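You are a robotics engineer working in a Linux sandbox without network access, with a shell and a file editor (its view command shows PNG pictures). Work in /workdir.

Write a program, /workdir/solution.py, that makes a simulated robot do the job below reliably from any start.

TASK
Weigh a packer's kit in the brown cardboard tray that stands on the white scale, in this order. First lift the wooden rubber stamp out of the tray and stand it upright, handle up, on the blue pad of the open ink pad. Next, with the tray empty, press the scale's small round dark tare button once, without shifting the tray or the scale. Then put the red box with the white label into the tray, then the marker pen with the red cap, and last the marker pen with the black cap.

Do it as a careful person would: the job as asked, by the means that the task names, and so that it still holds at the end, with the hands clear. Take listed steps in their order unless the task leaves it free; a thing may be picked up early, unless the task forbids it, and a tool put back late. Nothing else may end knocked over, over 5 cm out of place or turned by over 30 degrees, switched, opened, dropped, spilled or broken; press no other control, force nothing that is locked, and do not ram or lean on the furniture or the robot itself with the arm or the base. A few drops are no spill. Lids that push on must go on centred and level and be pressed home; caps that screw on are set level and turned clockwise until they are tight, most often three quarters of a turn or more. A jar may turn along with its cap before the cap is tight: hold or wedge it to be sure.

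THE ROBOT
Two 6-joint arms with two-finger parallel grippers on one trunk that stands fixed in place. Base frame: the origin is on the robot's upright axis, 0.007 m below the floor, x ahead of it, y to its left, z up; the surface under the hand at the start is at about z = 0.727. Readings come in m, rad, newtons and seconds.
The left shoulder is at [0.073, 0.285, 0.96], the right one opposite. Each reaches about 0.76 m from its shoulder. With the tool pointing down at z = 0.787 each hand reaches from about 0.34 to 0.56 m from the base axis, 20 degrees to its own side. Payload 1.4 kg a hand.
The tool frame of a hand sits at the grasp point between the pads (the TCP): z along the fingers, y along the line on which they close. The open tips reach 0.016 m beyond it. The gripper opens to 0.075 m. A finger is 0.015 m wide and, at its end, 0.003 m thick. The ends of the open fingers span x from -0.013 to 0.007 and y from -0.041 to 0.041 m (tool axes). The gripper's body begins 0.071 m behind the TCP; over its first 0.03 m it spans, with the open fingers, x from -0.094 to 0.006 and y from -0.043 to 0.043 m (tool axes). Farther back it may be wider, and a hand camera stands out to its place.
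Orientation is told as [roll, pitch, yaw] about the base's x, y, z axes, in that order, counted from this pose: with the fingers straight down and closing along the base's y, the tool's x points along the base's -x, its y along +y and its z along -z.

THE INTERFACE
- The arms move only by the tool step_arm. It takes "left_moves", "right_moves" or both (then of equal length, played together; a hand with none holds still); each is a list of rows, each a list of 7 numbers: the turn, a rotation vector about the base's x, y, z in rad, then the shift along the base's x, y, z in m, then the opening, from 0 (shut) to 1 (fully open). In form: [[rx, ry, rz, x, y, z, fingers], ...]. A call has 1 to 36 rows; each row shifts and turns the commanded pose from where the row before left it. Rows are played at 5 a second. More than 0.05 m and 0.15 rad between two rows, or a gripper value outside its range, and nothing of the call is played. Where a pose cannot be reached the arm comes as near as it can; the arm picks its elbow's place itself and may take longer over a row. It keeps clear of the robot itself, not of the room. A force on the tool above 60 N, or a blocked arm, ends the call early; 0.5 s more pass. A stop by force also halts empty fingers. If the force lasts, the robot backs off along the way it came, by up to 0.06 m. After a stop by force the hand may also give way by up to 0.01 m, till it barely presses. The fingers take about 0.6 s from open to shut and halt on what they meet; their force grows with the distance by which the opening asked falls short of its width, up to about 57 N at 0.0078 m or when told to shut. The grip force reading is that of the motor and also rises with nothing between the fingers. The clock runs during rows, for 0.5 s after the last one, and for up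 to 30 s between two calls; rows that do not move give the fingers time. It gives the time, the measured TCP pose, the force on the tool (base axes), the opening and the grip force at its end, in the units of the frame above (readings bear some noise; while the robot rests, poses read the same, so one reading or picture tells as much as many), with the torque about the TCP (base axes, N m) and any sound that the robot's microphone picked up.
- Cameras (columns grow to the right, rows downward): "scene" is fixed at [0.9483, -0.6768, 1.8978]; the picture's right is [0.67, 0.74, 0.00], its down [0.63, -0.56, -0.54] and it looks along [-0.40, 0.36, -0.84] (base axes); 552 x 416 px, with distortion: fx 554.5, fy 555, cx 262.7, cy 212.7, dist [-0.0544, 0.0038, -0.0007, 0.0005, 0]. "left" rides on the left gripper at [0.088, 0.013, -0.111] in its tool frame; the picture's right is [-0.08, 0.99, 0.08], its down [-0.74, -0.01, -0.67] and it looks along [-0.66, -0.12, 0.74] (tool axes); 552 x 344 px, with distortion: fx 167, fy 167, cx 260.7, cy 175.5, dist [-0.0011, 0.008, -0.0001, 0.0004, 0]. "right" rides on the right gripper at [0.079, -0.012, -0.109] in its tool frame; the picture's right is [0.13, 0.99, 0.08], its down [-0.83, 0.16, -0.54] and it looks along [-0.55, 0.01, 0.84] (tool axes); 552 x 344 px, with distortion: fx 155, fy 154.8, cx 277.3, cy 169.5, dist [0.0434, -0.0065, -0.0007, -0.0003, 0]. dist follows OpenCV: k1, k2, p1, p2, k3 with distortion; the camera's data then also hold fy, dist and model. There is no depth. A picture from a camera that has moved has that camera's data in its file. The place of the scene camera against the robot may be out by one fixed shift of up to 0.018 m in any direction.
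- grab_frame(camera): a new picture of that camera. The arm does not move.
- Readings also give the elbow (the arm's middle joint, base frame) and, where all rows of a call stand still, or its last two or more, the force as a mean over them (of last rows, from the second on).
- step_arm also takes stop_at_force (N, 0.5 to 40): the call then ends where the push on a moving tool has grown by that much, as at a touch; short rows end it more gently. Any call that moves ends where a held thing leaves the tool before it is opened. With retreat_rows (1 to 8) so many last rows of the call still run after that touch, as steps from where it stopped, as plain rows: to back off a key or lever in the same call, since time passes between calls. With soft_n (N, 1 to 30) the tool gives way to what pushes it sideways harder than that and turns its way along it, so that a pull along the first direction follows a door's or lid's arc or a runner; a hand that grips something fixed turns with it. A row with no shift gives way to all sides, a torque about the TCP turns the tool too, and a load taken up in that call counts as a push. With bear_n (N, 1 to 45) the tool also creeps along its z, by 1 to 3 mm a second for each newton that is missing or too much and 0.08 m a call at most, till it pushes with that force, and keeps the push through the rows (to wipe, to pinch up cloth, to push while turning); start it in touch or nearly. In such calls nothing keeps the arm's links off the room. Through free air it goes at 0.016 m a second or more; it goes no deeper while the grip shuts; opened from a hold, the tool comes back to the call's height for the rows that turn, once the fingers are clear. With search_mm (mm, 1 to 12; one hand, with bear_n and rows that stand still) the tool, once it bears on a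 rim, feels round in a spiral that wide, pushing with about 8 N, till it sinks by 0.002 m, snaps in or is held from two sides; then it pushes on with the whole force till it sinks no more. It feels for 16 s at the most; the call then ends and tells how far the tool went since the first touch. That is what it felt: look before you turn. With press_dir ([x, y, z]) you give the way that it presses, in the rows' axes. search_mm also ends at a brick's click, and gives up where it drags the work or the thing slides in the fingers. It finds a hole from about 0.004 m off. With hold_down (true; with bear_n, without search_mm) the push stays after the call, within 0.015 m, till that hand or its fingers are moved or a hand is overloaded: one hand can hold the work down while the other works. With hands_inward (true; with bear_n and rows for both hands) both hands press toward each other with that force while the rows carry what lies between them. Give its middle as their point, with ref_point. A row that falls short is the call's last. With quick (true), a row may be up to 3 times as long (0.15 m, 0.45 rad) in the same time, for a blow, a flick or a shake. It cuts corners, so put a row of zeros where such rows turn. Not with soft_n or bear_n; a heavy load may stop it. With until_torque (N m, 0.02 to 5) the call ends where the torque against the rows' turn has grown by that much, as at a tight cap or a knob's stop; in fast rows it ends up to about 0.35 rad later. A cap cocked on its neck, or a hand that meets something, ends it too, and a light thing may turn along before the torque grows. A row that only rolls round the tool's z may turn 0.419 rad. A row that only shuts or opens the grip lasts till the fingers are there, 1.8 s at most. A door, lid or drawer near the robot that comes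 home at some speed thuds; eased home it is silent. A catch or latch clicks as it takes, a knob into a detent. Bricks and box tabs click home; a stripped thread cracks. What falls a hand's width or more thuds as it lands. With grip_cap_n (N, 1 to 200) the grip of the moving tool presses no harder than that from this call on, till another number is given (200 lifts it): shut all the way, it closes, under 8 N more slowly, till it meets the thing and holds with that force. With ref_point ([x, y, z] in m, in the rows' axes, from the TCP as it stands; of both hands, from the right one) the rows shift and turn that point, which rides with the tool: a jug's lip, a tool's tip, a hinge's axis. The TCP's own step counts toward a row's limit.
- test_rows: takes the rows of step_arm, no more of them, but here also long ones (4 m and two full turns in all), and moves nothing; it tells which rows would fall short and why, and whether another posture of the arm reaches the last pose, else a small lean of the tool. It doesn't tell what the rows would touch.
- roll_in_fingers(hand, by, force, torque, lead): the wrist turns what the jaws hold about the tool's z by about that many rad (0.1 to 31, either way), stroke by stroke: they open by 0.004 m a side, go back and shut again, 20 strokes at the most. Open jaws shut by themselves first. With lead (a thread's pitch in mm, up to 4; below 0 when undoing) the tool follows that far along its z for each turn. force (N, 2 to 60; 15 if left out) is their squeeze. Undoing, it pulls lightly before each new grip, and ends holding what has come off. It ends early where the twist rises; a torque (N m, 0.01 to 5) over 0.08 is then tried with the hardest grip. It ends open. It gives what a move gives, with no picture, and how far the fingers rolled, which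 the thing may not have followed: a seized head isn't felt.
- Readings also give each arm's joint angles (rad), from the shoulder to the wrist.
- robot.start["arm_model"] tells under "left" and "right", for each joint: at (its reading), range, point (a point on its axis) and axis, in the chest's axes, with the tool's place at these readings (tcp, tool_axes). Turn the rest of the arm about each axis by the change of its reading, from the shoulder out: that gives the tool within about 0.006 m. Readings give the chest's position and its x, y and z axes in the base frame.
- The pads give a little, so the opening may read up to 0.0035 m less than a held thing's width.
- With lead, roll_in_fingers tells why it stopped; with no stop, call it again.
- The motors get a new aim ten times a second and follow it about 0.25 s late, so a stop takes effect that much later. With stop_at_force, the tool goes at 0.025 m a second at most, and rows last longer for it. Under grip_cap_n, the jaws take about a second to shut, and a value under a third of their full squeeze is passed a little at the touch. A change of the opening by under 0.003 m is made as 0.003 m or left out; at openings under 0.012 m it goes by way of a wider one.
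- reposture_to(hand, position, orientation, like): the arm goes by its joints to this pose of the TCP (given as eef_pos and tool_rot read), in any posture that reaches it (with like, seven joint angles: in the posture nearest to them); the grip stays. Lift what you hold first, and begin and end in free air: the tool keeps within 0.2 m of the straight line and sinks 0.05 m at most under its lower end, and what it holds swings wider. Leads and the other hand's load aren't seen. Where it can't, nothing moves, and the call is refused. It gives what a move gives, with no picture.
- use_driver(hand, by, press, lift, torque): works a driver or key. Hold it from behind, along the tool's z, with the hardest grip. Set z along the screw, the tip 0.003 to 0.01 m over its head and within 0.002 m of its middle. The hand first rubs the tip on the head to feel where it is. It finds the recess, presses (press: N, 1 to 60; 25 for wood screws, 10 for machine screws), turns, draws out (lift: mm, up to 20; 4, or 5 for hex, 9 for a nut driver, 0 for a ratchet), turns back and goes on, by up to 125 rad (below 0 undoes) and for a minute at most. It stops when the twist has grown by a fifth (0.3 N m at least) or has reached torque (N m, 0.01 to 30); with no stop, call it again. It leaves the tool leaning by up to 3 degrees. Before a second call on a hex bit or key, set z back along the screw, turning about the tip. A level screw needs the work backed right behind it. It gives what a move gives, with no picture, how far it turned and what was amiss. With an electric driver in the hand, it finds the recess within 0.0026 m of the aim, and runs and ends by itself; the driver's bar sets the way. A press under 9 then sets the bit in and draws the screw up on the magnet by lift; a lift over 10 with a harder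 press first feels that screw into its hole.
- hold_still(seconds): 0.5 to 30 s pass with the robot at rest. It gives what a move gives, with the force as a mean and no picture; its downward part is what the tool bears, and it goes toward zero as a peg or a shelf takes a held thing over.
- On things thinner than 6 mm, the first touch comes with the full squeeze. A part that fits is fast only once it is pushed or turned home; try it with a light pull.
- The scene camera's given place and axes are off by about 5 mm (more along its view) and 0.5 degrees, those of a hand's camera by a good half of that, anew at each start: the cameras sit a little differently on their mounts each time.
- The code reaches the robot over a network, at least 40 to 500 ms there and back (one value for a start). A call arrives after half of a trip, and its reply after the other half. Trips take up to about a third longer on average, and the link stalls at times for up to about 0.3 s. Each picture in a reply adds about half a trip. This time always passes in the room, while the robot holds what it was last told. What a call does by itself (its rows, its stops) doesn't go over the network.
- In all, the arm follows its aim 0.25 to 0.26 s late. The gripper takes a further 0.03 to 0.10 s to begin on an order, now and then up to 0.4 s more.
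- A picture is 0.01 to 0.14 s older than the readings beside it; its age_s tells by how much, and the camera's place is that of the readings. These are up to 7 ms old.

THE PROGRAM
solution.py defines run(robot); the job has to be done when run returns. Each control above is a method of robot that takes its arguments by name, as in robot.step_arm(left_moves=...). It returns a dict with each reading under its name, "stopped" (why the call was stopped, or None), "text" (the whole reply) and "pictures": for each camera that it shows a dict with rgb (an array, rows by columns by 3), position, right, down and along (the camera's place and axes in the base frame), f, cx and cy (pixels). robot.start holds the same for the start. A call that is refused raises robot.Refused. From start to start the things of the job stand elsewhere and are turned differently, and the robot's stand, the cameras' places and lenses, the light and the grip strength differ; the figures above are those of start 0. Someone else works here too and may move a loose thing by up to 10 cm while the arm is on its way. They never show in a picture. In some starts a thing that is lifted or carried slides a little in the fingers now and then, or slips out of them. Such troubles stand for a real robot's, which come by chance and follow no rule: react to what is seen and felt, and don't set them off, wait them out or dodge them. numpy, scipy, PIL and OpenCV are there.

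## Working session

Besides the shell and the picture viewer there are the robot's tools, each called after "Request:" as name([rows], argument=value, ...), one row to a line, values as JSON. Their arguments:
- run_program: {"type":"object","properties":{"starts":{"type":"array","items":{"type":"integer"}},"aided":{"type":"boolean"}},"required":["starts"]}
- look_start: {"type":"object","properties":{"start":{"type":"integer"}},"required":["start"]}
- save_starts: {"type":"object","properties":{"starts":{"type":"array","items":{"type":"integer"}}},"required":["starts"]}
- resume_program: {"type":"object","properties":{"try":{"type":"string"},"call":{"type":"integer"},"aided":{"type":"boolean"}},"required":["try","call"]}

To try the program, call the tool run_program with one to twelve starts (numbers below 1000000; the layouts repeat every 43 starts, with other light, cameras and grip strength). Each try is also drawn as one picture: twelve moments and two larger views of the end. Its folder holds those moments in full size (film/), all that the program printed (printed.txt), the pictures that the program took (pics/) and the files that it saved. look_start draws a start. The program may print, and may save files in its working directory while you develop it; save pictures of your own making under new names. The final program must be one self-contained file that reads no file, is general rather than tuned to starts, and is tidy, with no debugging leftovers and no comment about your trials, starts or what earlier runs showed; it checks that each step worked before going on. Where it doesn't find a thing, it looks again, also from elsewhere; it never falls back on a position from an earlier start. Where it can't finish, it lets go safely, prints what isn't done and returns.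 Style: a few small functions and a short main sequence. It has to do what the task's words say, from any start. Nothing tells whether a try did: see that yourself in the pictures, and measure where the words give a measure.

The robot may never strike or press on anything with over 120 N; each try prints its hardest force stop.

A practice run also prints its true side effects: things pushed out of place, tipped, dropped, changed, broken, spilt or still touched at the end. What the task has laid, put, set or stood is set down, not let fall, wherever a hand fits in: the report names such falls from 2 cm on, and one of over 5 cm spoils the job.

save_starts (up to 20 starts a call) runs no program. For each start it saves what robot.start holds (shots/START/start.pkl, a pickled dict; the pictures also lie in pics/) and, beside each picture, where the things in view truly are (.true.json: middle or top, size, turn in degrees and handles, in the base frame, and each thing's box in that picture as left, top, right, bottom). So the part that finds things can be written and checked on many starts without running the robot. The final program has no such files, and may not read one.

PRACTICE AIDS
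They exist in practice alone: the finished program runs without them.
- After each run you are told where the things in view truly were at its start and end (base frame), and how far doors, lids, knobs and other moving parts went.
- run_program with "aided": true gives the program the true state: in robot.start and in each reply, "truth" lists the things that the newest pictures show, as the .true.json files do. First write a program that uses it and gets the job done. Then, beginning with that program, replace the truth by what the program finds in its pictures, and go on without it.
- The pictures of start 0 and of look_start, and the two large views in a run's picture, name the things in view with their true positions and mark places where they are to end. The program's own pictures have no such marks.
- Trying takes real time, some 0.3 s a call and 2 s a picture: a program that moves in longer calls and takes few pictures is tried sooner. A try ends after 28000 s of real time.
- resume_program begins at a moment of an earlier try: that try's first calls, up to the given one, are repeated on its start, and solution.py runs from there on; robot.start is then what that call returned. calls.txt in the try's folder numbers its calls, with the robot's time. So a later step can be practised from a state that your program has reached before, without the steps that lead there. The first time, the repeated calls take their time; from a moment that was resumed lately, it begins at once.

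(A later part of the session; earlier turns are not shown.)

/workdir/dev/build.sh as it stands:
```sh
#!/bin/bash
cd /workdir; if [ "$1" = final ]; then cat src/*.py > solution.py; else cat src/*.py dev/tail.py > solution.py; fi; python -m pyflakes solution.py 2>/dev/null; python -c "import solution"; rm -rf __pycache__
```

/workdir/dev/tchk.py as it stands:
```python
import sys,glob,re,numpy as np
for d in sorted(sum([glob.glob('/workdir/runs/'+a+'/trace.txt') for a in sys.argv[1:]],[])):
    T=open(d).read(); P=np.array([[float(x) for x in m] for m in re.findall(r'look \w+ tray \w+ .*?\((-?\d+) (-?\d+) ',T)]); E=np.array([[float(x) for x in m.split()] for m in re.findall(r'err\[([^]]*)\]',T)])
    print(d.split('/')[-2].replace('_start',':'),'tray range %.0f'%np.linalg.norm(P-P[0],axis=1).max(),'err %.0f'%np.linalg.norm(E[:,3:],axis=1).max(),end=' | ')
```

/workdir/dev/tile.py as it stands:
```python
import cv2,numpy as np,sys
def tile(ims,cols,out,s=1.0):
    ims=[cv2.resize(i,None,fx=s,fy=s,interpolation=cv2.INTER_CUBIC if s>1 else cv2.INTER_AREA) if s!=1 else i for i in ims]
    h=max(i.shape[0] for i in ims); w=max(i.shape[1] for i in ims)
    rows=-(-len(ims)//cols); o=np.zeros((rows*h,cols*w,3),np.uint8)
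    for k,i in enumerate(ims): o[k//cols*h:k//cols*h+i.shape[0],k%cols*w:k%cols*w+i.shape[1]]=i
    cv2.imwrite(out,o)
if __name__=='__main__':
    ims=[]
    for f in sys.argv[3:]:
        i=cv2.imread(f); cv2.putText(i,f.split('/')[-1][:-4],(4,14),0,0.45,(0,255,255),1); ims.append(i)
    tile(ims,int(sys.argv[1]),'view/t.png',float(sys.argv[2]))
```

Request:
run_program(starts=[1027,1028,1029,1030,1031,1032,1033,1034,1035,1036,1037,1038])

```text
start 1027: the program ran to its end; ended at 381 s after 205 calls; force stops 0; side effects: none; picture: runs/054_start1027/film.png
truly, at the start (base frame, m): rubber stamp middle [0.432, 0.146, 0.771], turned 92.0 degrees; ink pad top [0.416, 0.349, 0.725], turned 74.0 degrees; packing scale tare button middle [0.321, 0.087, 0.73], slid to -0.0 (shut 0.0, open 0.002); sealed box of zip bags middle [0.372, -0.153, 0.728], turned 81.0 degrees; packing tray middle [0.432, 0.146, 0.753], turned 92.0 degrees; marker pen middle [0.604, -0.165, 0.72], turned -94.0 degrees; marker pen middle [0.618, 0.211, 0.72], turned 56.0 degrees; packing scale middle [0.406, 0.145, 0.719], turned -88.0 degrees; ink pad middle [0.381, 0.359, 0.719], turned 74.0 degrees
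truly, at the end (base frame, m): rubber stamp middle [0.419, 0.348, 0.764], turned 74.0 degrees; ink pad top [0.416, 0.349, 0.725], turned 74.0 degrees; packing scale tare button middle [0.321, 0.087, 0.73], slid to -0.0 (shut 0.0, open 0.002); sealed box of zip bags middle [0.449, 0.146, 0.75], turned 2.0 degrees; packing tray middle [0.431, 0.146, 0.753], turned 92.0 degrees; marker pen middle [0.391, 0.144, 0.742], turned -87.0 degrees; marker pen middle [0.391, 0.142, 0.759], turned -87.0 degrees; ink pad middle [0.381, 0.359, 0.719], turned 74.0 degrees; packing scale middle [0.406, 0.145, 0.719], turned -88.0 degrees; wooden bench dog middle [0.647, -0.508, 0.733], turned 92.0 degrees
truly, parts that move: packing scale tare button slides from 0 (shut) to 2 (open) mm: -0 at the start, -0 to 1.4 on the way, -0 at the end
Done.
calls 205 robot time 367.7 cpu 91

start 1028: the program ran to its end; ended at 316 s after 166 calls; force stops 0; side effects: none; picture: runs/054_start1028/film.png
truly, at the start (base frame, m): rubber stamp middle [0.469, 0.047, 0.79], turned 99.0 degrees; ink pad top [0.39, 0.193, 0.743], turned -14.0 degrees; packing scale tare button middle [0.367, -0.026, 0.748], slid to -0.0 (shut 0.0, open 0.002); sealed box of zip bags middle [0.381, -0.165, 0.747], turned -41.0 degrees; packing tray middle [0.469, 0.047, 0.772], turned 99.0 degrees; marker pen middle [0.614, -0.284, 0.738], turned -124.0 degrees; marker pen middle [0.717, 0.289, 0.738], turned -178.0 degrees; ink pad middle [0.399, 0.227, 0.737], turned -14.0 degrees; packing scale middle [0.443, 0.042, 0.738], turned -81.0 degrees
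truly, at the end (base frame, m): rubber stamp middle [0.393, 0.191, 0.782], turned 166.0 degrees; ink pad top [0.391, 0.193, 0.743], turned -14.0 degrees; packing scale tare button middle [0.367, -0.026, 0.748], slid to -0.0 (shut 0.0, open 0.002); sealed box of zip bags middle [0.453, 0.048, 0.769], turned 10.0 degrees; packing tray middle [0.469, 0.049, 0.772], turned 100.0 degrees; marker pen middle [0.516, 0.057, 0.76], turned -80.0 degrees; marker pen middle [0.497, 0.058, 0.761], turned 99.0 degrees; ink pad middle [0.399, 0.227, 0.737], turned -14.0 degrees
truly, parts that move: packing scale tare button slides from 0 (shut) to 2 (open) mm: -0 at the start, -0 to 0.9 on the way, -0 at the end
Done.
calls 166 robot time 307.8 cpu 90

start 1029: the program ran to its end; ended at 418 s after 179 calls; force stops 0; side effects: none; picture: runs/054_start1029/film.png
truly, at the start (base frame, m): rubber stamp middle [0.438, -0.116, 0.785], turned 97.0 degrees; ink pad top [0.383, 0.22, 0.738], turned -163.0 degrees; packing scale tare button middle [0.334, -0.184, 0.743], slid to -0.0 (shut 0.0, open 0.002); sealed box of zip bags middle [0.31, -0.35, 0.741], turned 95.0 degrees; packing tray middle [0.438, -0.116, 0.767], turned 97.0 degrees; marker pen middle [0.631, -0.304, 0.733], turned -177.0 degrees; marker pen middle [0.594, 0.054, 0.733], turned -140.0 degrees; packing scale middle [0.412, -0.119, 0.733], turned -83.0 degrees; ink pad middle [0.394, 0.185, 0.732], turned -163.0 degrees
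truly, at the end (base frame, m): rubber stamp middle [0.389, 0.22, 0.777], turned -162.0 degrees; ink pad top [0.383, 0.22, 0.738], turned -163.0 degrees; packing scale tare button middle [0.334, -0.184, 0.743], slid to -0.0 (shut 0.0, open 0.002); sealed box of zip bags middle [0.42, -0.117, 0.763], turned -173.0 degrees; packing tray middle [0.439, -0.115, 0.767], turned 97.0 degrees; marker pen middle [0.489, -0.105, 0.754], turned -83.0 degrees; marker pen middle [0.47, -0.114, 0.754], turned -84.0 degrees; ink pad middle [0.394, 0.185, 0.732], turned -163.0 degrees; wooden bench dog middle [0.624, -0.575, 0.747], turned 89.0 degrees; packing scale middle [0.412, -0.119, 0.733], turned -83.0 degrees
truly, parts that move: packing scale tare button slides from 0 (shut) to 2 (open) mm: -0 at the start, -0 to 1 on the way, -0 at the end
Another go is needed: the box has moved.
Done.
calls 179 robot time 403.6 cpu 124

start 1030: the program ran to its end; ended at 355 s after 167 calls; force stops 0; side effects: none; picture: runs/054_start1030/film.png
truly, at the start (base frame, m): rubber stamp middle [0.397, -0.216, 0.786], turned 102.0 degrees; ink pad top [0.37, -0.031, 0.739], turned -99.0 degrees; packing scale tare button middle [0.299, -0.293, 0.744], slid to -0.0 (shut 0.0, open 0.002); sealed box of zip bags middle [0.261, -0.48, 0.743], turned -85.0 degrees; packing tray middle [0.397, -0.216, 0.768], turned 102.0 degrees; marker pen middle [0.6, -0.364, 0.734], turned -123.0 degrees; marker pen middle [0.636, -0.114, 0.734], turned -48.0 degrees; packing scale middle [0.371, -0.221, 0.734], turned -78.0 degrees; ink pad middle [0.406, -0.037, 0.733], turned -99.0 degrees; wooden bench dog middle [0.577, -0.596, 0.748], turned 90.0 degrees
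truly, at the end (base frame, m): rubber stamp middle [0.371, -0.031, 0.778], turned 81.0 degrees; ink pad top [0.37, -0.031, 0.739], turned -99.0 degrees; packing scale tare button middle [0.299, -0.293, 0.744], slid to -0.0 (shut 0.0, open 0.002); sealed box of zip bags middle [0.382, -0.218, 0.765], turned -167.0 degrees; packing tray middle [0.397, -0.216, 0.768], turned 102.0 degrees; marker pen middle [0.427, -0.211, 0.755], turned -78.0 degrees; marker pen middle [0.449, -0.201, 0.757], turned -78.0 degrees; packing scale middle [0.371, -0.221, 0.734], turned -78.0 degrees; wooden bench dog middle [0.577, -0.596, 0.748], turned 90.0 degrees
truly, parts that move: packing scale tare button slides from 0 (shut) to 2 (open) mm: -0 at the start, -0 to 1 on the way, -0 at the end
Done.
calls 167 robot time 347.5 cpu 92

start 1031: the program ran to its end; ended at 334 s after 178 calls; force stops 0; side effects: none; picture: runs/054_start1031/film.png
truly, at the start (base frame, m): rubber stamp middle [0.4, -0.178, 0.787], turned 81.0 degrees; ink pad top [0.34, 0.032, 0.74], turned -84.0 degrees; packing scale tare button middle [0.28, -0.214, 0.745], slid to -0.0 (shut 0.0, open 0.002); sealed box of zip bags middle [0.274, -0.399, 0.743], turned 24.0 degrees; packing tray middle [0.4, -0.178, 0.769], turned 81.0 degrees; marker pen middle [0.535, -0.393, 0.735], turned 116.0 degrees; marker pen middle [0.529, 0.061, 0.735], turned 72.0 degrees; ink pad middle [0.376, 0.036, 0.734], turned -84.0 degrees; packing scale middle [0.374, -0.174, 0.735], turned -99.0 degrees; wooden bench dog middle [0.592, -0.578, 0.749], turned 92.0 degrees
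truly, at the end (base frame, m): rubber stamp middle [0.342, 0.034, 0.779], turned 95.0 degrees; ink pad top [0.34, 0.032, 0.74], turned -84.0 degrees; packing scale tare button middle [0.28, -0.214, 0.745], slid to -0.0 (shut 0.0, open 0.002); sealed box of zip bags middle [0.415, -0.18, 0.765], turned -10.0 degrees; packing tray middle [0.4, -0.177, 0.769], turned 80.0 degrees; marker pen middle [0.349, -0.166, 0.757], turned -98.0 degrees; marker pen middle [0.372, -0.172, 0.756], turned 81.0 degrees; packing scale middle [0.374, -0.174, 0.735], turned -99.0 degrees; wooden bench dog middle [0.592, -0.578, 0.749], turned 92.0 degrees
truly, parts that move: packing scale tare button slides from 0 (shut) to 2 (open) mm: -0 at the start, -0 to 0.9 on the way, -0 at the end
Another go is needed: the box has moved.
Done.
calls 178 robot time 328.7 cpu 81

start 1032: the program ran to its end; ended at 428 s after 196 calls; force stops 0; side effects: none; picture: runs/054_start1032/film.png
truly, at the start (base frame, m): rubber stamp middle [0.422, -0.249, 0.788], turned 85.0 degrees; ink pad top [0.493, -0.004, 0.741], turned 35.0 degrees; packing scale tare button middle [0.306, -0.295, 0.746], slid to -0.0 (shut 0.0, open 0.002); sealed box of zip bags middle [0.337, -0.469, 0.744], turned -38.0 degrees; packing tray middle [0.422, -0.249, 0.77], turned 85.0 degrees; marker pen middle [0.61, -0.46, 0.736], turned 92.0 degrees; marker pen middle [0.675, -0.068, 0.736], turned -72.0 degrees; packing scale middle [0.396, -0.247, 0.736], turned -95.0 degrees; ink pad middle [0.472, 0.026, 0.735], turned 35.0 degrees
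truly, at the end (base frame, m): rubber stamp middle [0.495, -0.002, 0.78], turned 34.0 degrees; ink pad top [0.493, -0.004, 0.741], turned 35.0 degrees; packing scale tare button middle [0.306, -0.295, 0.746], slid to -0.0 (shut 0.0, open 0.002); sealed box of zip bags middle [0.409, -0.251, 0.766], turned -7.0 degrees; packing tray middle [0.423, -0.252, 0.77], turned 83.0 degrees; marker pen middle [0.471, -0.258, 0.757], turned 83.0 degrees; marker pen middle [0.475, -0.261, 0.775], turned -97.0 degrees; packing scale middle [0.396, -0.247, 0.736], turned -95.0 degrees; wooden bench dog middle [0.581, -0.677, 0.75], turned 84.0 degrees
truly, parts that move: packing scale tare button slides from 0 (shut) to 2 (open) mm: -0 at the start, -0 to 0.9 on the way, -0 at the end
Another go is needed: the box has moved.
Done.
calls 196 robot time 420.2 cpu 107

start 1033: the program ran to its end; ended at 381 s after 184 calls; force stops 0; side effects: none; picture: runs/054_start1033/film.png
truly, at the start (base frame, m): rubber stamp middle [0.35, 0.04, 0.787], turned 81.0 degrees; ink pad top [0.322, 0.231, 0.74], turned -102.0 degrees; packing scale tare button middle [0.23, 0.004, 0.745], slid to -0.0 (shut 0.0, open 0.002); sealed box of zip bags middle [0.335, -0.133, 0.743], turned 133.0 degrees; packing tray middle [0.35, 0.04, 0.769], turned 81.0 degrees; marker pen middle [0.544, -0.201, 0.735], turned -151.0 degrees; marker pen middle [0.503, 0.216, 0.735], turned -113.0 degrees; ink pad middle [0.357, 0.223, 0.734], turned -102.0 degrees; packing scale middle [0.324, 0.044, 0.735], turned -99.0 degrees
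truly, at the end (base frame, m): rubber stamp middle [0.323, 0.229, 0.779], turned 79.0 degrees; ink pad top [0.322, 0.231, 0.74], turned -102.0 degrees; packing scale tare button middle [0.23, 0.004, 0.745], slid to -0.0 (shut 0.0, open 0.002); sealed box of zip bags middle [0.334, 0.042, 0.765], turned 171.0 degrees; packing tray middle [0.349, 0.04, 0.769], turned 81.0 degrees; marker pen middle [0.395, 0.034, 0.756], turned -97.0 degrees; marker pen middle [0.378, 0.037, 0.758], turned -99.0 degrees; ink pad middle [0.357, 0.223, 0.734], turned -102.0 degrees; wooden bench dog middle [0.654, -0.498, 0.749], turned 95.0 degrees
truly, parts that move: packing scale tare button slides from 0 (shut) to 2 (open) mm: -0 at the start, -0 to 1.1 on the way, -0 at the end
Another go is needed: the black pen has moved.
Done.
calls 184 robot time 362.2 cpu 104

start 1034: the program ran to its end; ended at 359 s after 184 calls; force stops 0; side effects: none; picture: runs/054_start1034/film.png
truly, at the start (base frame, m): rubber stamp middle [0.34, 0.005, 0.779], turned 101.0 degrees; ink pad top [0.285, 0.239, 0.732], turned 90.0 degrees; packing scale tare button middle [0.24, -0.07, 0.737], slid to -0.0 (shut 0.0, open 0.002); sealed box of zip bags middle [0.326, -0.212, 0.736], turned -92.0 degrees; packing tray middle [0.34, 0.005, 0.761], turned 101.0 degrees; marker pen middle [0.645, -0.18, 0.727], turned -100.0 degrees; marker pen middle [0.438, 0.267, 0.727], turned -138.0 degrees; ink pad middle [0.249, 0.239, 0.726], turned 90.0 degrees; packing scale middle [0.315, 0.0, 0.727], turned -79.0 degrees
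truly, at the end (base frame, m): rubber stamp middle [0.286, 0.238, 0.771], turned 90.0 degrees; ink pad top [0.285, 0.239, 0.732], turned 90.0 degrees; packing scale tare button middle [0.24, -0.07, 0.737], slid to -0.0 (shut 0.0, open 0.002); sealed box of zip bags middle [0.324, 0.001, 0.758], turned 10.0 degrees; packing tray middle [0.34, 0.005, 0.761], turned 101.0 degrees; marker pen middle [0.367, 0.009, 0.748], turned -78.0 degrees; marker pen middle [0.385, 0.014, 0.749], turned 102.0 degrees; ink pad middle [0.249, 0.239, 0.726], turned 90.0 degrees
truly, parts that move: packing scale tare button slides from 0 (shut) to 2 (open) mm: -0 at the start, -0 to 0.9 on the way, -0 at the end
Another go is needed: the fingers did not get down round the black pen.
Done.
calls 184 robot time 348.6 cpu 114

start 1035: the program ran to its end; ended at 419 s after 194 calls; force stops 0; side effects: none; picture: runs/054_start1035/film.png
truly, at the start (base frame, m): rubber stamp middle [0.383, 0.039, 0.772], turned 98.0 degrees; ink pad top [0.305, 0.243, 0.725], turned -13.0 degrees; packing scale tare button middle [0.28, -0.031, 0.73], slid to -0.0 (shut 0.0, open 0.002); sealed box of zip bags middle [0.366, -0.219, 0.728], turned 136.0 degrees; packing tray middle [0.383, 0.039, 0.754], turned 98.0 degrees; marker pen middle [0.574, -0.187, 0.72], turned 158.0 degrees; marker pen middle [0.489, 0.357, 0.72], turned -15.0 degrees; ink pad middle [0.313, 0.278, 0.719], turned -13.0 degrees; packing scale middle [0.357, 0.036, 0.72], turned -82.0 degrees
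truly, at the end (base frame, m): rubber stamp middle [0.305, 0.243, 0.764], turned 167.0 degrees; ink pad top [0.305, 0.243, 0.725], turned -13.0 degrees; packing scale tare button middle [0.28, -0.031, 0.73], slid to -0.0 (shut 0.0, open 0.002); sealed box of zip bags middle [0.368, 0.038, 0.75], turned -172.0 degrees; packing tray middle [0.383, 0.039, 0.754], turned 98.0 degrees; marker pen middle [0.43, 0.045, 0.741], turned -79.0 degrees; marker pen middle [0.412, 0.043, 0.741], turned -81.0 degrees; ink pad middle [0.313, 0.278, 0.719], turned -13.0 degrees
truly, parts that move: packing scale tare button slides from 0 (shut) to 2 (open) mm: -0 at the start, -0 to 0.9 on the way, -0 at the end
Done.
calls 194 robot time 400.8 cpu 132

start 1036: the program ran to its end; ended at 430 s after 177 calls; force stops 0; side effects: none; picture: runs/054_start1036/film.png
truly, at the start (base frame, m): rubber stamp middle [0.458, -0.131, 0.773], turned 111.0 degrees; ink pad top [0.295, 0.134, 0.726], turned -119.0 degrees; packing scale tare button middle [0.373, -0.222, 0.731], slid to -0.0 (shut 0.0, open 0.002); sealed box of zip bags middle [0.452, -0.324, 0.73], turned 49.0 degrees; packing tray middle [0.458, -0.131, 0.755], turned 111.0 degrees; marker pen middle [0.624, -0.207, 0.721], turned 42.0 degrees; marker pen middle [0.689, 0.102, 0.721], turned 130.0 degrees; ink pad middle [0.326, 0.117, 0.72], turned -119.0 degrees; packing scale middle [0.433, -0.14, 0.721], turned -69.0 degrees
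truly, at the end (base frame, m): rubber stamp middle [0.295, 0.133, 0.765], turned 61.0 degrees; ink pad top [0.295, 0.134, 0.726], turned -119.0 degrees; packing scale tare button middle [0.373, -0.222, 0.731], slid to -0.0 (shut 0.0, open 0.002); sealed box of zip bags middle [0.442, -0.136, 0.752], turned 21.0 degrees; packing tray middle [0.458, -0.13, 0.755], turned 111.0 degrees; marker pen middle [0.505, -0.109, 0.742], turned 111.0 degrees; marker pen middle [0.482, -0.118, 0.744], turned 111.0 degrees; ink pad middle [0.326, 0.117, 0.72], turned -119.0 degrees; packing scale middle [0.433, -0.14, 0.721], turned -69.0 degrees
truly, parts that move: packing scale tare button slides from 0 (shut) to 2 (open) mm: -0 at the start, -0 to 1.2 on the way, -0 at the end
Done.
calls 177 robot time 421.7 cpu 117

start 1037: the program ran to its end; ended at 435 s after 194 calls; force stops 0; side effects: none; picture: runs/054_start1037/film.png
truly, at the start (base frame, m): rubber stamp middle [0.396, 0.027, 0.771], turned 87.0 degrees; ink pad top [0.432, 0.247, 0.724], turned 118.0 degrees; packing scale tare button middle [0.281, -0.022, 0.729], slid to -0.0 (shut 0.0, open 0.002); sealed box of zip bags middle [0.356, -0.236, 0.728], turned 24.0 degrees; packing tray middle [0.396, 0.027, 0.753], turned 87.0 degrees; marker pen middle [0.61, -0.242, 0.719], turned -34.0 degrees; marker pen middle [0.547, 0.345, 0.719], turned 173.0 degrees; packing scale middle [0.37, 0.028, 0.719], turned -93.0 degrees; ink pad middle [0.4, 0.23, 0.718], turned 118.0 degrees
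truly, at the end (base frame, m): rubber stamp middle [0.432, 0.248, 0.763], turned 119.0 degrees; ink pad top [0.432, 0.247, 0.724], turned 118.0 degrees; packing scale tare button middle [0.281, -0.022, 0.729], slid to -0.0 (shut 0.0, open 0.002); sealed box of zip bags middle [0.38, 0.031, 0.75], turned 174.0 degrees; packing tray middle [0.396, 0.03, 0.753], turned 84.0 degrees; marker pen middle [0.445, 0.026, 0.741], turned 84.0 degrees; marker pen middle [0.426, 0.027, 0.742], turned 84.0 degrees; ink pad middle [0.4, 0.23, 0.718], turned 118.0 degrees
truly, parts that move: packing scale tare button slides from 0 (shut) to 2 (open) mm: -0 at the start, -0 to 1.2 on the way, -0 at the end
Done.
calls 194 robot time 428.8 cpu 147

start 1038: the program ran to its end; ended at 389 s after 184 calls; force stops 0; side effects: none; picture: runs/054_start1038/film.png
truly, at the start (base frame, m): rubber stamp middle [0.438, -0.108, 0.778], turned 97.0 degrees; ink pad top [0.432, 0.176, 0.731], turned 47.0 degrees; packing scale tare button middle [0.333, -0.177, 0.736], slid to -0.0 (shut 0.0, open 0.002); sealed box of zip bags middle [0.456, -0.385, 0.735], turned 12.0 degrees; packing tray middle [0.438, -0.108, 0.76], turned 97.0 degrees; marker pen middle [0.664, -0.333, 0.726], turned -103.0 degrees; marker pen middle [0.65, 0.101, 0.726], turned -138.0 degrees; packing scale middle [0.412, -0.112, 0.726], turned -83.0 degrees; ink pad middle [0.406, 0.201, 0.725], turned 47.0 degrees
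truly, at the end (base frame, m): rubber stamp middle [0.433, 0.172, 0.77], turned 46.0 degrees; ink pad top [0.432, 0.176, 0.731], turned 47.0 degrees; packing scale tare button middle [0.333, -0.177, 0.736], slid to -0.0 (shut 0.0, open 0.002); sealed box of zip bags middle [0.457, -0.106, 0.757], turned 7.0 degrees; packing tray middle [0.442, -0.109, 0.76], turned 97.0 degrees; marker pen middle [0.389, -0.116, 0.749], turned -82.0 degrees; marker pen middle [0.408, -0.111, 0.747], turned 98.0 degrees; ink pad middle [0.406, 0.201, 0.725], turned 47.0 degrees; wooden bench dog middle [0.614, -0.548, 0.74], turned 88.0 degrees; packing scale middle [0.412, -0.112, 0.726], turned -83.0 degrees
truly, parts that move: packing scale tare button slides from 0 (shut) to 2 (open) mm: -0 at the start, -0 to 2 on the way, -0 at the end
Done.
calls 184 robot time 371.9 cpu 91
```

```bash
cd /workdir && export OMP_NUM_THREADS=1 OPENBLAS_NUM_THREADS=1; python dev/tchk.py '054*'; echo; dev/build.sh final; cp solution.py /tmp/final_2.py; wc -l solution.py; grep -cE "open\(|pickle|truth|debug|TODO|development" solution.py; awk 'length>120' solution.py; diff /tmp/final_1.py solution.py | grep '^>' | cut -c1-125
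```

```text
054:1027 tray range 8 err 14 | 054:1028 tray range 4 err 41 | 054:1029 tray range 5 err 21 | 054:1030 tray range 1 err 28 | 054:1031 tray range 3 err 11 | 054:1032 tray range 4 err 11 | 054:1033 tray range 4 err 21 | 054:1034 tray range 4 err 20 | 054:1035 tray range 3 err 15 | 054:1036 tray range 7 err 13 | 054:1037 tray range 1 err 22 | 054:1038 tray range 3 err 15 | 
1329 solution.py
0
> def ring(radius, count):
>     return [shift(*carried(turn("z", 360 * index / count), (radius, 0, 0))) for index in range(count)]
> 
> 
> def off_centre(things):
>     """How far the tray stands from the middle of the scale's plate."""
>     return np.linalg.norm((things["tray"] - things["scale"])[:3, 3])
> 
> 
> def other_guesses(things, name):
>     """The tray may be amid the scale after all; a pen let go on the other one may have rolled to either side."""
>     if name == "tray":
>         return [{name: things["scale"]}] if off_centre(things) > 0.012 else []
>         anchor = level_frame(hand.pose if hand else things["tray"])
>         groups += [(list(things), anchor, CAMERA if hand else SCENE)]
>         trust = 1 if is_near(motion @ anchor, anchor, 0.04, 15) else 0.65  # a leap needs clearer evidence
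>         scores = {other: trust * agreement(view, other, moved) for other in moved}
>         vouched = 0.4 * max(scores["scale"] - scores["tray"], 0)  # the scale speaks for a tray that stands on it
>         scores["tray"] += vouched if off_centre(moved) < 0.025 else -0.25 * scores["tray"]
>         for offset, guess in product(offsets, guesses):
>     def gauge(self, hand):
>         """Measure a hand's error for the first time, when it may be large; the things stay as surveyed."""
>         things, offsets = dict(self.things), [shift(), *ring(0.05, 6), *ring(0.09, 12)]
>         self.adopt_best(self.view(hand)[0], hand, "scale", [{}], offsets)
>         self.things = things
> 
>         view, was, landmark = self.view(hand)[0], self.things[name], name in ("tray", "scale")
>         offsets = [shift(), *ring(0.018, 4), *ring(0.04, 6 if landmark else 0)]
>         score = self.adopt_best(view, hand, name, [{}, *other_guesses(self.things, name)], offsets)
>         if score < (SEEN if landmark else CLEARLY_SEEN):
>         squints = (np.arctan2(x, z) / 0.25 + 1) ** 2 + (np.arcsin(y) / 0.7) ** 2
>         choices += [(8 * hidden + 10 * np.linalg.norm((eye - middle)[:2]) + 2 * squint,
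>                     for squint, stance in zip(squints, stances) if squint < 1]
>     doubtful = bench.survey()
>     if doubtful:
>         doubtful = bench.survey()
>         bench.gauge(hand)
>     for name in doubtful:
>         find(bench, name)
>     if name == "box" and abs(local[2, :3]).max() < 0.97:  # it leans on the rim
>         return False
```

Request:
run_program(starts=[1039,1040,1041,1042,1043,1044,1045,1046,1047,1048,1049,1050])

```text
start 1039: the program ran to its end; ended at 402 s after 175 calls; force stops 0; side effects: none; picture: runs/055_start1039/film.png
truly, at the start (base frame, m): rubber stamp middle [0.373, 0.02, 0.784], turned 84.0 degrees; ink pad top [0.345, 0.181, 0.737], turned -19.0 degrees; packing scale tare button middle [0.256, -0.022, 0.742], slid to -0.0 (shut 0.0, open 0.002); sealed box of zip bags middle [0.392, -0.141, 0.74], turned -111.0 degrees; packing tray middle [0.373, 0.02, 0.766], turned 84.0 degrees; marker pen middle [0.532, -0.284, 0.732], turned -143.0 degrees; marker pen middle [0.551, 0.144, 0.732], turned 87.0 degrees; packing scale middle [0.347, 0.023, 0.732], turned -96.0 degrees; ink pad middle [0.357, 0.215, 0.731], turned -19.0 degrees
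truly, at the end (base frame, m): rubber stamp middle [0.345, 0.18, 0.776], turned 162.0 degrees; ink pad top [0.345, 0.181, 0.737], turned -19.0 degrees; packing scale tare button middle [0.256, -0.022, 0.742], slid to -0.0 (shut 0.0, open 0.002); sealed box of zip bags middle [0.359, 0.021, 0.762], turned -6.0 degrees; packing tray middle [0.373, 0.02, 0.766], turned 84.0 degrees; marker pen middle [0.42, 0.015, 0.753], turned -95.0 degrees; marker pen middle [0.401, 0.018, 0.754], turned 83.0 degrees; ink pad middle [0.357, 0.215, 0.731], turned -19.0 degrees; wooden bench dog middle [0.594, -0.552, 0.746], turned 87.0 degrees
truly, parts that move: packing scale tare button slides from 0 (shut) to 2 (open) mm: -0 at the start, -0 to 1 on the way, -0 at the end
Done.

start 1040: the program ran to its end; ended at 417 s after 190 calls; force stops 0; side effects: none; picture: runs/055_start1040/film.png
truly, at the start (base frame, m): rubber stamp middle [0.438, 0.05, 0.786], turned 85.0 degrees; ink pad top [0.383, 0.232, 0.739], turned -96.0 degrees; packing scale tare button middle [0.322, 0.004, 0.744], slid to -0.0 (shut 0.0, open 0.002); sealed box of zip bags middle [0.481, -0.217, 0.743], turned -98.0 degrees; packing tray middle [0.438, 0.05, 0.768], turned 85.0 degrees; marker pen middle [0.588, -0.136, 0.734], turned 80.0 degrees; marker pen middle [0.664, 0.171, 0.734], turned -6.0 degrees; ink pad middle [0.419, 0.228, 0.733], turned -96.0 degrees; packing scale middle [0.412, 0.052, 0.734], turned -95.0 degrees
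truly, at the end (base frame, m): rubber stamp middle [0.385, 0.233, 0.778], turned 84.0 degrees; ink pad top [0.383, 0.232, 0.739], turned -96.0 degrees; packing scale tare button middle [0.322, 0.004, 0.744], slid to -0.0 (shut 0.0, open 0.002); sealed box of zip bags middle [0.424, 0.048, 0.765], turned -6.0 degrees; packing tray middle [0.439, 0.047, 0.768], turned 85.0 degrees; marker pen middle [0.491, 0.044, 0.756], turned 85.0 degrees; marker pen middle [0.47, 0.04, 0.755], turned -95.0 degrees; ink pad middle [0.419, 0.228, 0.733], turned -96.0 degrees; wooden bench dog middle [0.646, -0.581, 0.748], turned 90.0 degrees
truly, parts that move: packing scale tare button slides from 0 (shut) to 2 (open) mm: -0 at the start, -0 to 1.6 on the way, -0 at the end
Done.

start 1041: the program ran to its end; ended at 436 s after 175 calls; force stops 0; side effects: none; picture: runs/055_start1041/film.png
truly, at the start (base frame, m): rubber stamp middle [0.432, -0.22, 0.776], turned 88.0 degrees; ink pad top [0.367, 0.146, 0.729], turned -176.0 degrees; packing scale tare button middle [0.318, -0.27, 0.734], slid to -0.0 (shut 0.0, open 0.002); sealed box of zip bags middle [0.33, -0.404, 0.732], turned 127.0 degrees; packing tray middle [0.432, -0.22, 0.758], turned 88.0 degrees; marker pen middle [0.636, -0.397, 0.724], turned 62.0 degrees; marker pen middle [0.614, -0.105, 0.724], turned 128.0 degrees; ink pad middle [0.369, 0.11, 0.723], turned -176.0 degrees; packing scale middle [0.406, -0.219, 0.724], turned -92.0 degrees; wooden bench dog middle [0.593, -0.629, 0.738], turned 86.0 degrees
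truly, at the end (base frame, m): rubber stamp middle [0.37, 0.149, 0.768], turned -175.0 degrees; ink pad top [0.367, 0.146, 0.729], turned -176.0 degrees; packing scale tare button middle [0.318, -0.27, 0.734], slid to -0.0 (shut 0.0, open 0.002); sealed box of zip bags middle [0.417, -0.22, 0.754], turned 178.0 degrees; packing tray middle [0.432, -0.22, 0.758], turned 88.0 degrees; marker pen middle [0.481, -0.222, 0.746], turned 87.0 degrees; marker pen middle [0.462, -0.222, 0.747], turned 87.0 degrees; packing scale middle [0.406, -0.219, 0.724], turned -92.0 degrees; ink pad middle [0.369, 0.11, 0.723], turned -176.0 degrees
truly, parts that move: packing scale tare button slides from 0 (shut) to 2 (open) mm: -0 at the start, -0 to 1.3 on the way, -0 at the end
Done.

start 1042: the program ran to its end; ended at 363 s after 178 calls; force stops 0; side effects: none; picture: runs/055_start1042/film.png
truly, at the start (base frame, m): rubber stamp middle [0.521, 0.093, 0.785], turned 75.0 degrees; ink pad top [0.486, 0.282, 0.738], turned 64.0 degrees; packing scale tare button middle [0.398, 0.069, 0.743], slid to -0.0 (shut 0.0, open 0.002); sealed box of zip bags middle [0.423, -0.231, 0.742], turned -40.0 degrees; packing tray middle [0.521, 0.093, 0.767], turned 75.0 degrees; marker pen middle [0.589, -0.112, 0.733], turned -179.0 degrees; marker pen middle [0.68, 0.173, 0.733], turned -111.0 degrees; ink pad middle [0.453, 0.298, 0.732], turned 64.0 degrees; packing scale middle [0.496, 0.1, 0.733], turned -105.0 degrees
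truly, at the end (base frame, m): rubber stamp middle [0.486, 0.282, 0.777], turned 64.0 degrees; ink pad top [0.486, 0.282, 0.738], turned 64.0 degrees; packing scale tare button middle [0.398, 0.069, 0.743], slid to -0.0 (shut 0.0, open 0.002); sealed box of zip bags middle [0.502, 0.102, 0.764], turned -14.0 degrees; packing tray middle [0.519, 0.096, 0.767], turned 75.0 degrees; marker pen middle [0.561, 0.089, 0.754], turned -103.0 degrees; marker pen middle [0.543, 0.087, 0.754], turned -103.0 degrees; ink pad middle [0.453, 0.298, 0.732], turned 64.0 degrees
truly, parts that move: packing scale tare button slides from 0 (shut) to 2 (open) mm: -0 at the start, -0 to 1.1 on the way, -0 at the end
Done.

start 1043: the program ran to its end; ended at 331 s after 175 calls; force stops 0; side effects: none; picture: runs/055_start1043/film.png
truly, at the start (base frame, m): rubber stamp middle [0.411, -0.169, 0.785], turned 80.0 degrees; ink pad top [0.302, 0.173, 0.738], turned -105.0 degrees; packing scale tare button middle [0.291, -0.203, 0.743], slid to -0.0 (shut 0.0, open 0.002); sealed box of zip bags middle [0.246, -0.346, 0.741], turned 86.0 degrees; packing tray middle [0.411, -0.169, 0.767], turned 80.0 degrees; marker pen middle [0.521, -0.423, 0.733], turned 149.0 degrees; marker pen middle [0.515, 0.031, 0.733], turned -2.0 degrees; ink pad middle [0.337, 0.164, 0.732], turned -105.0 degrees; packing scale middle [0.386, -0.164, 0.733], turned -100.0 degrees
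truly, at the end (base frame, m): rubber stamp middle [0.301, 0.179, 0.777], turned 74.0 degrees; ink pad top [0.302, 0.173, 0.738], turned -105.0 degrees; packing scale tare button middle [0.291, -0.203, 0.743], slid to -0.0 (shut 0.0, open 0.002); sealed box of zip bags middle [0.391, -0.165, 0.763], turned 170.0 degrees; packing tray middle [0.411, -0.168, 0.767], turned 80.0 degrees; marker pen middle [0.455, -0.175, 0.754], turned -99.0 degrees; marker pen middle [0.437, -0.17, 0.756], turned 80.0 degrees; ink pad middle [0.337, 0.164, 0.732], turned -105.0 degrees; packing scale middle [0.386, -0.164, 0.733], turned -100.0 degrees; wooden bench dog middle [0.552, -0.651, 0.747], turned 85.0 degrees
truly, parts that move: packing scale tare button slides from 0 (shut) to 2 (open) mm: -0 at the start, -0 to 0.9 on the way, -0 at the end
Done.

start 1044: the program ran to its end; ended at 367 s after 190 calls; force stops 0; side effects: none; picture: runs/055_start1044/film.png
truly, at the start (base frame, m): rubber stamp middle [0.539, -0.07, 0.787], turned 74.0 degrees; ink pad top [0.431, 0.156, 0.74], turned -80.0 degrees; packing scale tare button middle [0.416, -0.091, 0.745], slid to -0.0 (shut 0.0, open 0.002); sealed box of zip bags middle [0.394, -0.347, 0.744], turned 167.0 degrees; packing tray middle [0.539, -0.07, 0.769], turned 74.0 degrees; marker pen middle [0.622, -0.259, 0.735], turned -176.0 degrees; marker pen middle [0.662, 0.055, 0.735], turned -21.0 degrees; ink pad middle [0.467, 0.163, 0.734], turned -80.0 degrees; packing scale middle [0.514, -0.063, 0.735], turned -106.0 degrees
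truly, at the end (base frame, m): rubber stamp middle [0.432, 0.16, 0.779], turned 99.0 degrees; ink pad top [0.431, 0.156, 0.74], turned -80.0 degrees; packing scale tare button middle [0.416, -0.091, 0.745], slid to -0.0 (shut 0.0, open 0.002); sealed box of zip bags middle [0.522, -0.066, 0.766], turned 162.0 degrees; packing tray middle [0.539, -0.072, 0.769], turned 72.0 degrees; marker pen middle [0.591, -0.086, 0.758], turned -108.0 degrees; marker pen middle [0.569, -0.077, 0.757], turned -110.0 degrees; ink pad middle [0.467, 0.163, 0.734], turned -80.0 degrees; wooden bench dog middle [0.611, -0.633, 0.749], turned 86.0 degrees
truly, parts that move: packing scale tare button slides from 0 (shut) to 2 (open) mm: -0 at the start, -0 to 1 on the way, -0 at the end
Done.

start 1045: the program ran to its end; ended at 363 s after 183 calls; force stops 0; side effects: none; picture: runs/055_start1045/film.png
truly, at the start (base frame, m): rubber stamp middle [0.449, -0.129, 0.775], turned 87.0 degrees; ink pad top [0.383, 0.052, 0.728], turned -26.0 degrees; packing scale tare button middle [0.334, -0.177, 0.734], slid to -0.0 (shut 0.0, open 0.002); sealed box of zip bags middle [0.339, -0.324, 0.732], turned -69.0 degrees; packing tray middle [0.449, -0.129, 0.757], turned 87.0 degrees; marker pen middle [0.658, -0.205, 0.724], turned 166.0 degrees; marker pen middle [0.692, 0.147, 0.724], turned -107.0 degrees; packing scale middle [0.423, -0.127, 0.723], turned -93.0 degrees; ink pad middle [0.399, 0.085, 0.722], turned -26.0 degrees
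truly, at the end (base frame, m): rubber stamp middle [0.385, 0.054, 0.768], turned 154.0 degrees; ink pad top [0.383, 0.052, 0.729], turned -26.0 degrees; packing scale tare button middle [0.334, -0.177, 0.734], slid to -0.0 (shut 0.0, open 0.002); sealed box of zip bags middle [0.433, -0.127, 0.754], turned -5.0 degrees; packing tray middle [0.45, -0.129, 0.757], turned 87.0 degrees; marker pen middle [0.476, -0.133, 0.745], turned -93.0 degrees; marker pen middle [0.503, -0.131, 0.747], turned -94.0 degrees; wooden bench dog middle [0.629, -0.584, 0.737], turned 88.0 degrees; packing scale middle [0.423, -0.127, 0.723], turned -93.0 degrees
truly, parts that move: packing scale tare button slides from 0 (shut) to 2 (open) mm: -0 at the start, -0 to 1 on the way, -0 at the end
Done.

start 1046: the program ran to its end; ended at 363 s after 194 calls; force stops 0; side effects: none; picture: runs/055_start1046/film.png
truly, at the start (base frame, m): rubber stamp middle [0.396, 0.469, 0.778], turned 126.0 degrees; ink pad top [0.174, 0.497, 0.731], turned 134.0 degrees; packing scale tare button middle [0.338, 0.359, 0.736], slid to -0.0 (shut 0.0, open 0.002); sealed box of zip bags middle [0.51, 0.287, 0.735], turned -125.0 degrees; packing tray middle [0.396, 0.469, 0.76], turned 126.0 degrees; marker pen middle [0.591, 0.431, 0.726], turned -18.0 degrees; marker pen middle [0.463, 0.781, 0.726], turned -62.0 degrees; packing scale middle [0.375, 0.454, 0.726], turned -54.0 degrees; ink pad middle [0.148, 0.472, 0.725], turned 134.0 degrees
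truly, at the end (base frame, m): rubber stamp middle [0.174, 0.495, 0.77], turned 133.0 degrees; ink pad top [0.174, 0.497, 0.731], turned 134.0 degrees; packing scale tare button middle [0.338, 0.359, 0.736], slid to -0.0 (shut 0.0, open 0.002); sealed box of zip bags middle [0.383, 0.462, 0.757], turned -144.0 degrees; packing tray middle [0.397, 0.47, 0.76], turned 126.0 degrees; marker pen middle [0.433, 0.494, 0.748], turned -54.0 degrees; marker pen middle [0.431, 0.495, 0.766], turned -55.0 degrees; packing scale middle [0.375, 0.454, 0.726], turned -54.0 degrees; ink pad middle [0.148, 0.472, 0.725], turned 134.0 degrees; batch card middle [0.37, 0.785, 0.717], its own corners [[0.297, 0.801, 0.717], [0.39, 0.714, 0.717], [0.442, 0.77, 0.717], [0.349, 0.856, 0.717]], 100% lying open
truly, parts that move: packing scale tare button slides from 0 (shut) to 2 (open) mm: -0 at the start, -0 to 1 on the way, -0 at the end
Another go is needed: the box has moved.
Done.

start 1047: the program ran to its end; ended at 511 s after 215 calls; force stops 0; side effects: none; picture: runs/055_start1047/film.png
truly, at the start (base frame, m): rubber stamp middle [0.477, 0.029, 0.788], turned 49.0 degrees; ink pad top [0.53, 0.242, 0.741], turned -10.0 degrees; packing scale tare button middle [0.356, 0.06, 0.746], slid to -0.0 (shut 0.0, open 0.002); sealed box of zip bags middle [0.239, -0.147, 0.745], turned 109.0 degrees; packing tray middle [0.477, 0.029, 0.77], turned 49.0 degrees; marker pen middle [0.554, -0.253, 0.736], turned 65.0 degrees; marker pen middle [0.694, 0.005, 0.736], turned 145.0 degrees; packing scale middle [0.457, 0.046, 0.736], turned -131.0 degrees; wooden bench dog middle [0.271, -0.492, 0.75], turned 49.0 degrees; ink pad middle [0.536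, 0.278, 0.735], turned -10.0 degrees
truly, at the end (base frame, m): rubber stamp middle [0.532, 0.241, 0.78], turned -10.0 degrees; ink pad top [0.53, 0.242, 0.741], turned -10.0 degrees; packing scale tare button middle [0.356, 0.06, 0.746], slid to -0.0 (shut 0.0, open 0.002); sealed box of zip bags middle [0.464, 0.04, 0.767], turned -41.0 degrees; packing tray middle [0.476, 0.031, 0.77], turned 49.0 degrees; marker pen middle [0.517, -0.001, 0.757], turned 49.0 degrees; marker pen middle [0.5, 0.014, 0.758], turned -130.0 degrees; wooden bench dog middle [0.271, -0.492, 0.75], turned 49.0 degrees; empty zip bag middle [0.335, -0.555, 0.731]; empty zip bag middle [0.341, -0.558, 0.733]; empty zip bag middle [0.348, -0.553, 0.732]; empty zip bag middle [0.351, -0.562, 0.735]; empty zip bag middle [0.369, -0.56, 0.732]; empty zip bag middle [0.367, -0.568, 0.734]; empty zip bag middle [0.369, -0.572, 0.735]; empty zip bag middle [0.376, -0.573, 0.733]
truly, parts that move: packing scale tare button slides from 0 (shut) to 2 (open) mm: -0 at the start, -0 to 1.2 on the way, -0 at the end
Another go is needed: no hand could take the black pen where it lay.
Done.

start 1048: the program ran to its end; ended at 430 s after 173 calls; force stops 0; side effects: none; picture: runs/055_start1048/film.png
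truly, at the start (base frame, m): rubber stamp middle [0.395, -0.065, 0.776], turned 95.0 degrees; ink pad top [0.358, 0.127, 0.729], turned -7.0 degrees; packing scale tare button middle [0.288, -0.13, 0.734], slid to -0.0 (shut 0.0, open 0.002); sealed box of zip bags middle [0.25, -0.275, 0.732], turned -124.0 degrees; packing tray middle [0.395, -0.065, 0.758], turned 95.0 degrees; marker pen middle [0.57, -0.222, 0.724], turned -11.0 degrees; marker pen middle [0.556, 0.061, 0.724], turned -49.0 degrees; packing scale middle [0.369, -0.068, 0.724], turned -85.0 degrees; ink pad middle [0.363, 0.163, 0.723], turned -7.0 degrees
truly, at the end (base frame, m): rubber stamp middle [0.358, 0.126, 0.768], turned 172.0 degrees; ink pad top [0.358, 0.127, 0.729], turned -7.0 degrees; packing scale tare button middle [0.288, -0.13, 0.734], slid to -0.0 (shut 0.0, open 0.002); sealed box of zip bags middle [0.409, -0.063, 0.754], turned -176.0 degrees; packing tray middle [0.396, -0.065, 0.758], turned 95.0 degrees; marker pen middle [0.366, -0.066, 0.745], turned 95.0 degrees; marker pen middle [0.346, -0.072, 0.745], turned -84.0 degrees; wooden bench dog middle [0.578, -0.598, 0.738], turned 89.0 degrees; ink pad middle [0.363, 0.163, 0.723], turned -7.0 degrees
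truly, parts that move: packing scale tare button slides from 0 (shut) to 2 (open) mm: -0 at the start, -0 to 1.1 on the way, -0 at the end
Done.

start 1049: the program ran to its end; ended at 379 s after 167 calls; force stops 0; side effects: none; picture: runs/055_start1049/film.png
truly, at the start (base frame, m): rubber stamp middle [0.401, -0.105, 0.772], turned 102.0 degrees; ink pad top [0.364, 0.161, 0.725], turned -103.0 degrees; packing scale tare button middle [0.303, -0.183, 0.73], slid to -0.0 (shut 0.0, open 0.002); sealed box of zip bags middle [0.378, -0.286, 0.729], turned -85.0 degrees; packing tray middle [0.401, -0.105, 0.754], turned 102.0 degrees; marker pen middle [0.599, -0.392, 0.72], turned 90.0 degrees; marker pen middle [0.576, -0.087, 0.72], turned -64.0 degrees; packing scale middle [0.376, -0.111, 0.72], turned -78.0 degrees; ink pad middle [0.399, 0.152, 0.719], turned -103.0 degrees
truly, at the end (base frame, m): rubber stamp middle [0.365, 0.159, 0.764], turned 77.0 degrees; ink pad top [0.364, 0.161, 0.725], turned -103.0 degrees; packing scale tare button middle [0.303, -0.183, 0.73], slid to -0.0 (shut 0.0, open 0.002); sealed box of zip bags middle [0.384, -0.11, 0.751], turned 13.0 degrees; packing tray middle [0.401, -0.105, 0.754], turned 102.0 degrees; marker pen middle [0.455, -0.095, 0.741], turned 103.0 degrees; marker pen middle [0.43, -0.099, 0.741], turned -77.0 degrees; wooden bench dog middle [0.546, -0.612, 0.734], turned 86.0 degrees; ink pad middle [0.399, 0.152, 0.719], turned -103.0 degrees; packing scale middle [0.376, -0.111, 0.72], turned -78.0 degrees; empty zip bag middle [0.635, -0.623, 0.715]; empty zip bag middle [0.641, -0.622, 0.717]; empty zip bag middle [0.644, -0.615, 0.716]
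truly, parts that move: packing scale tare button slides from 0 (shut) to 2 (open) mm: -0 at the start, -0 to 1.6 on the way, -0 at the end
Done.

start 1050: the program ran to its end; ended at 541 s after 232 calls; force stops 0; side effects: none; picture: runs/055_start1050/film.png
truly, at the start (base frame, m): rubber stamp middle [0.394, -0.108, 0.78], turned 90.0 degrees; ink pad top [0.364, 0.131, 0.733], turned -46.0 degrees; packing scale tare button middle [0.282, -0.162, 0.738], slid to -0.0 (shut 0.0, open 0.002); sealed box of zip bags middle [0.302, -0.331, 0.736], turned -91.0 degrees; packing tray middle [0.394, -0.108, 0.762], turned 90.0 degrees; marker pen middle [0.635, -0.332, 0.728], turned -41.0 degrees; marker pen middle [0.591, 0.013, 0.728], turned -38.0 degrees; packing scale middle [0.368, -0.108, 0.728], turned -90.0 degrees; ink pad middle [0.39, 0.156, 0.727], turned -46.0 degrees
truly, at the end (base frame, m): rubber stamp middle [0.365, 0.132, 0.772], turned 133.0 degrees; ink pad top [0.364, 0.131, 0.733], turned -46.0 degrees; packing scale tare button middle [0.282, -0.162, 0.738], slid to -0.0 (shut 0.0, open 0.002); sealed box of zip bags middle [0.372, -0.11, 0.758], turned 2.0 degrees; packing tray middle [0.391, -0.113, 0.762], turned 89.0 degrees; marker pen middle [0.438, -0.109, 0.749], turned 94.0 degrees; marker pen middle [0.418, -0.112, 0.749], turned -86.0 degrees; wooden bench dog middle [0.616, -0.573, 0.742], turned 94.0 degrees; packing scale middle [0.368, -0.108, 0.728], turned -90.0 degrees; ink pad middle [0.39, 0.156, 0.727], turned -46.0 degrees
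truly, parts that move: packing scale tare button slides from 0 (shut) to 2 (open) mm: -0 at the start, -0 to 1.1 on the way, -0 at the end
Another go is needed: the box has moved.
Another go is needed: the red pen has moved.
Done.
```

```bash
cd /workdir && export OMP_NUM_THREADS=1 OPENBLAS_NUM_THREADS=1; python dev/disp2.py 055 1039:.373,.02,.766,84 1040:.438,.05,.768,85 1041:.432,-.22,.758,88 1042:.521,.093,.767,75 1043:.411,-.169,.767,80 1044:.539,-.07,.769,74 1045:.449,-.129,.757,87 1046:.396,.469,.76,126 1047:.477,.029,.77,49 1048:.395,-.065,.758,95 1049:.401,-.105,.754,102 1050:.394,-.108,.762,90; cmp solution.py /tmp/final_2.py && echo unchanged
```

```text
unchanged
```

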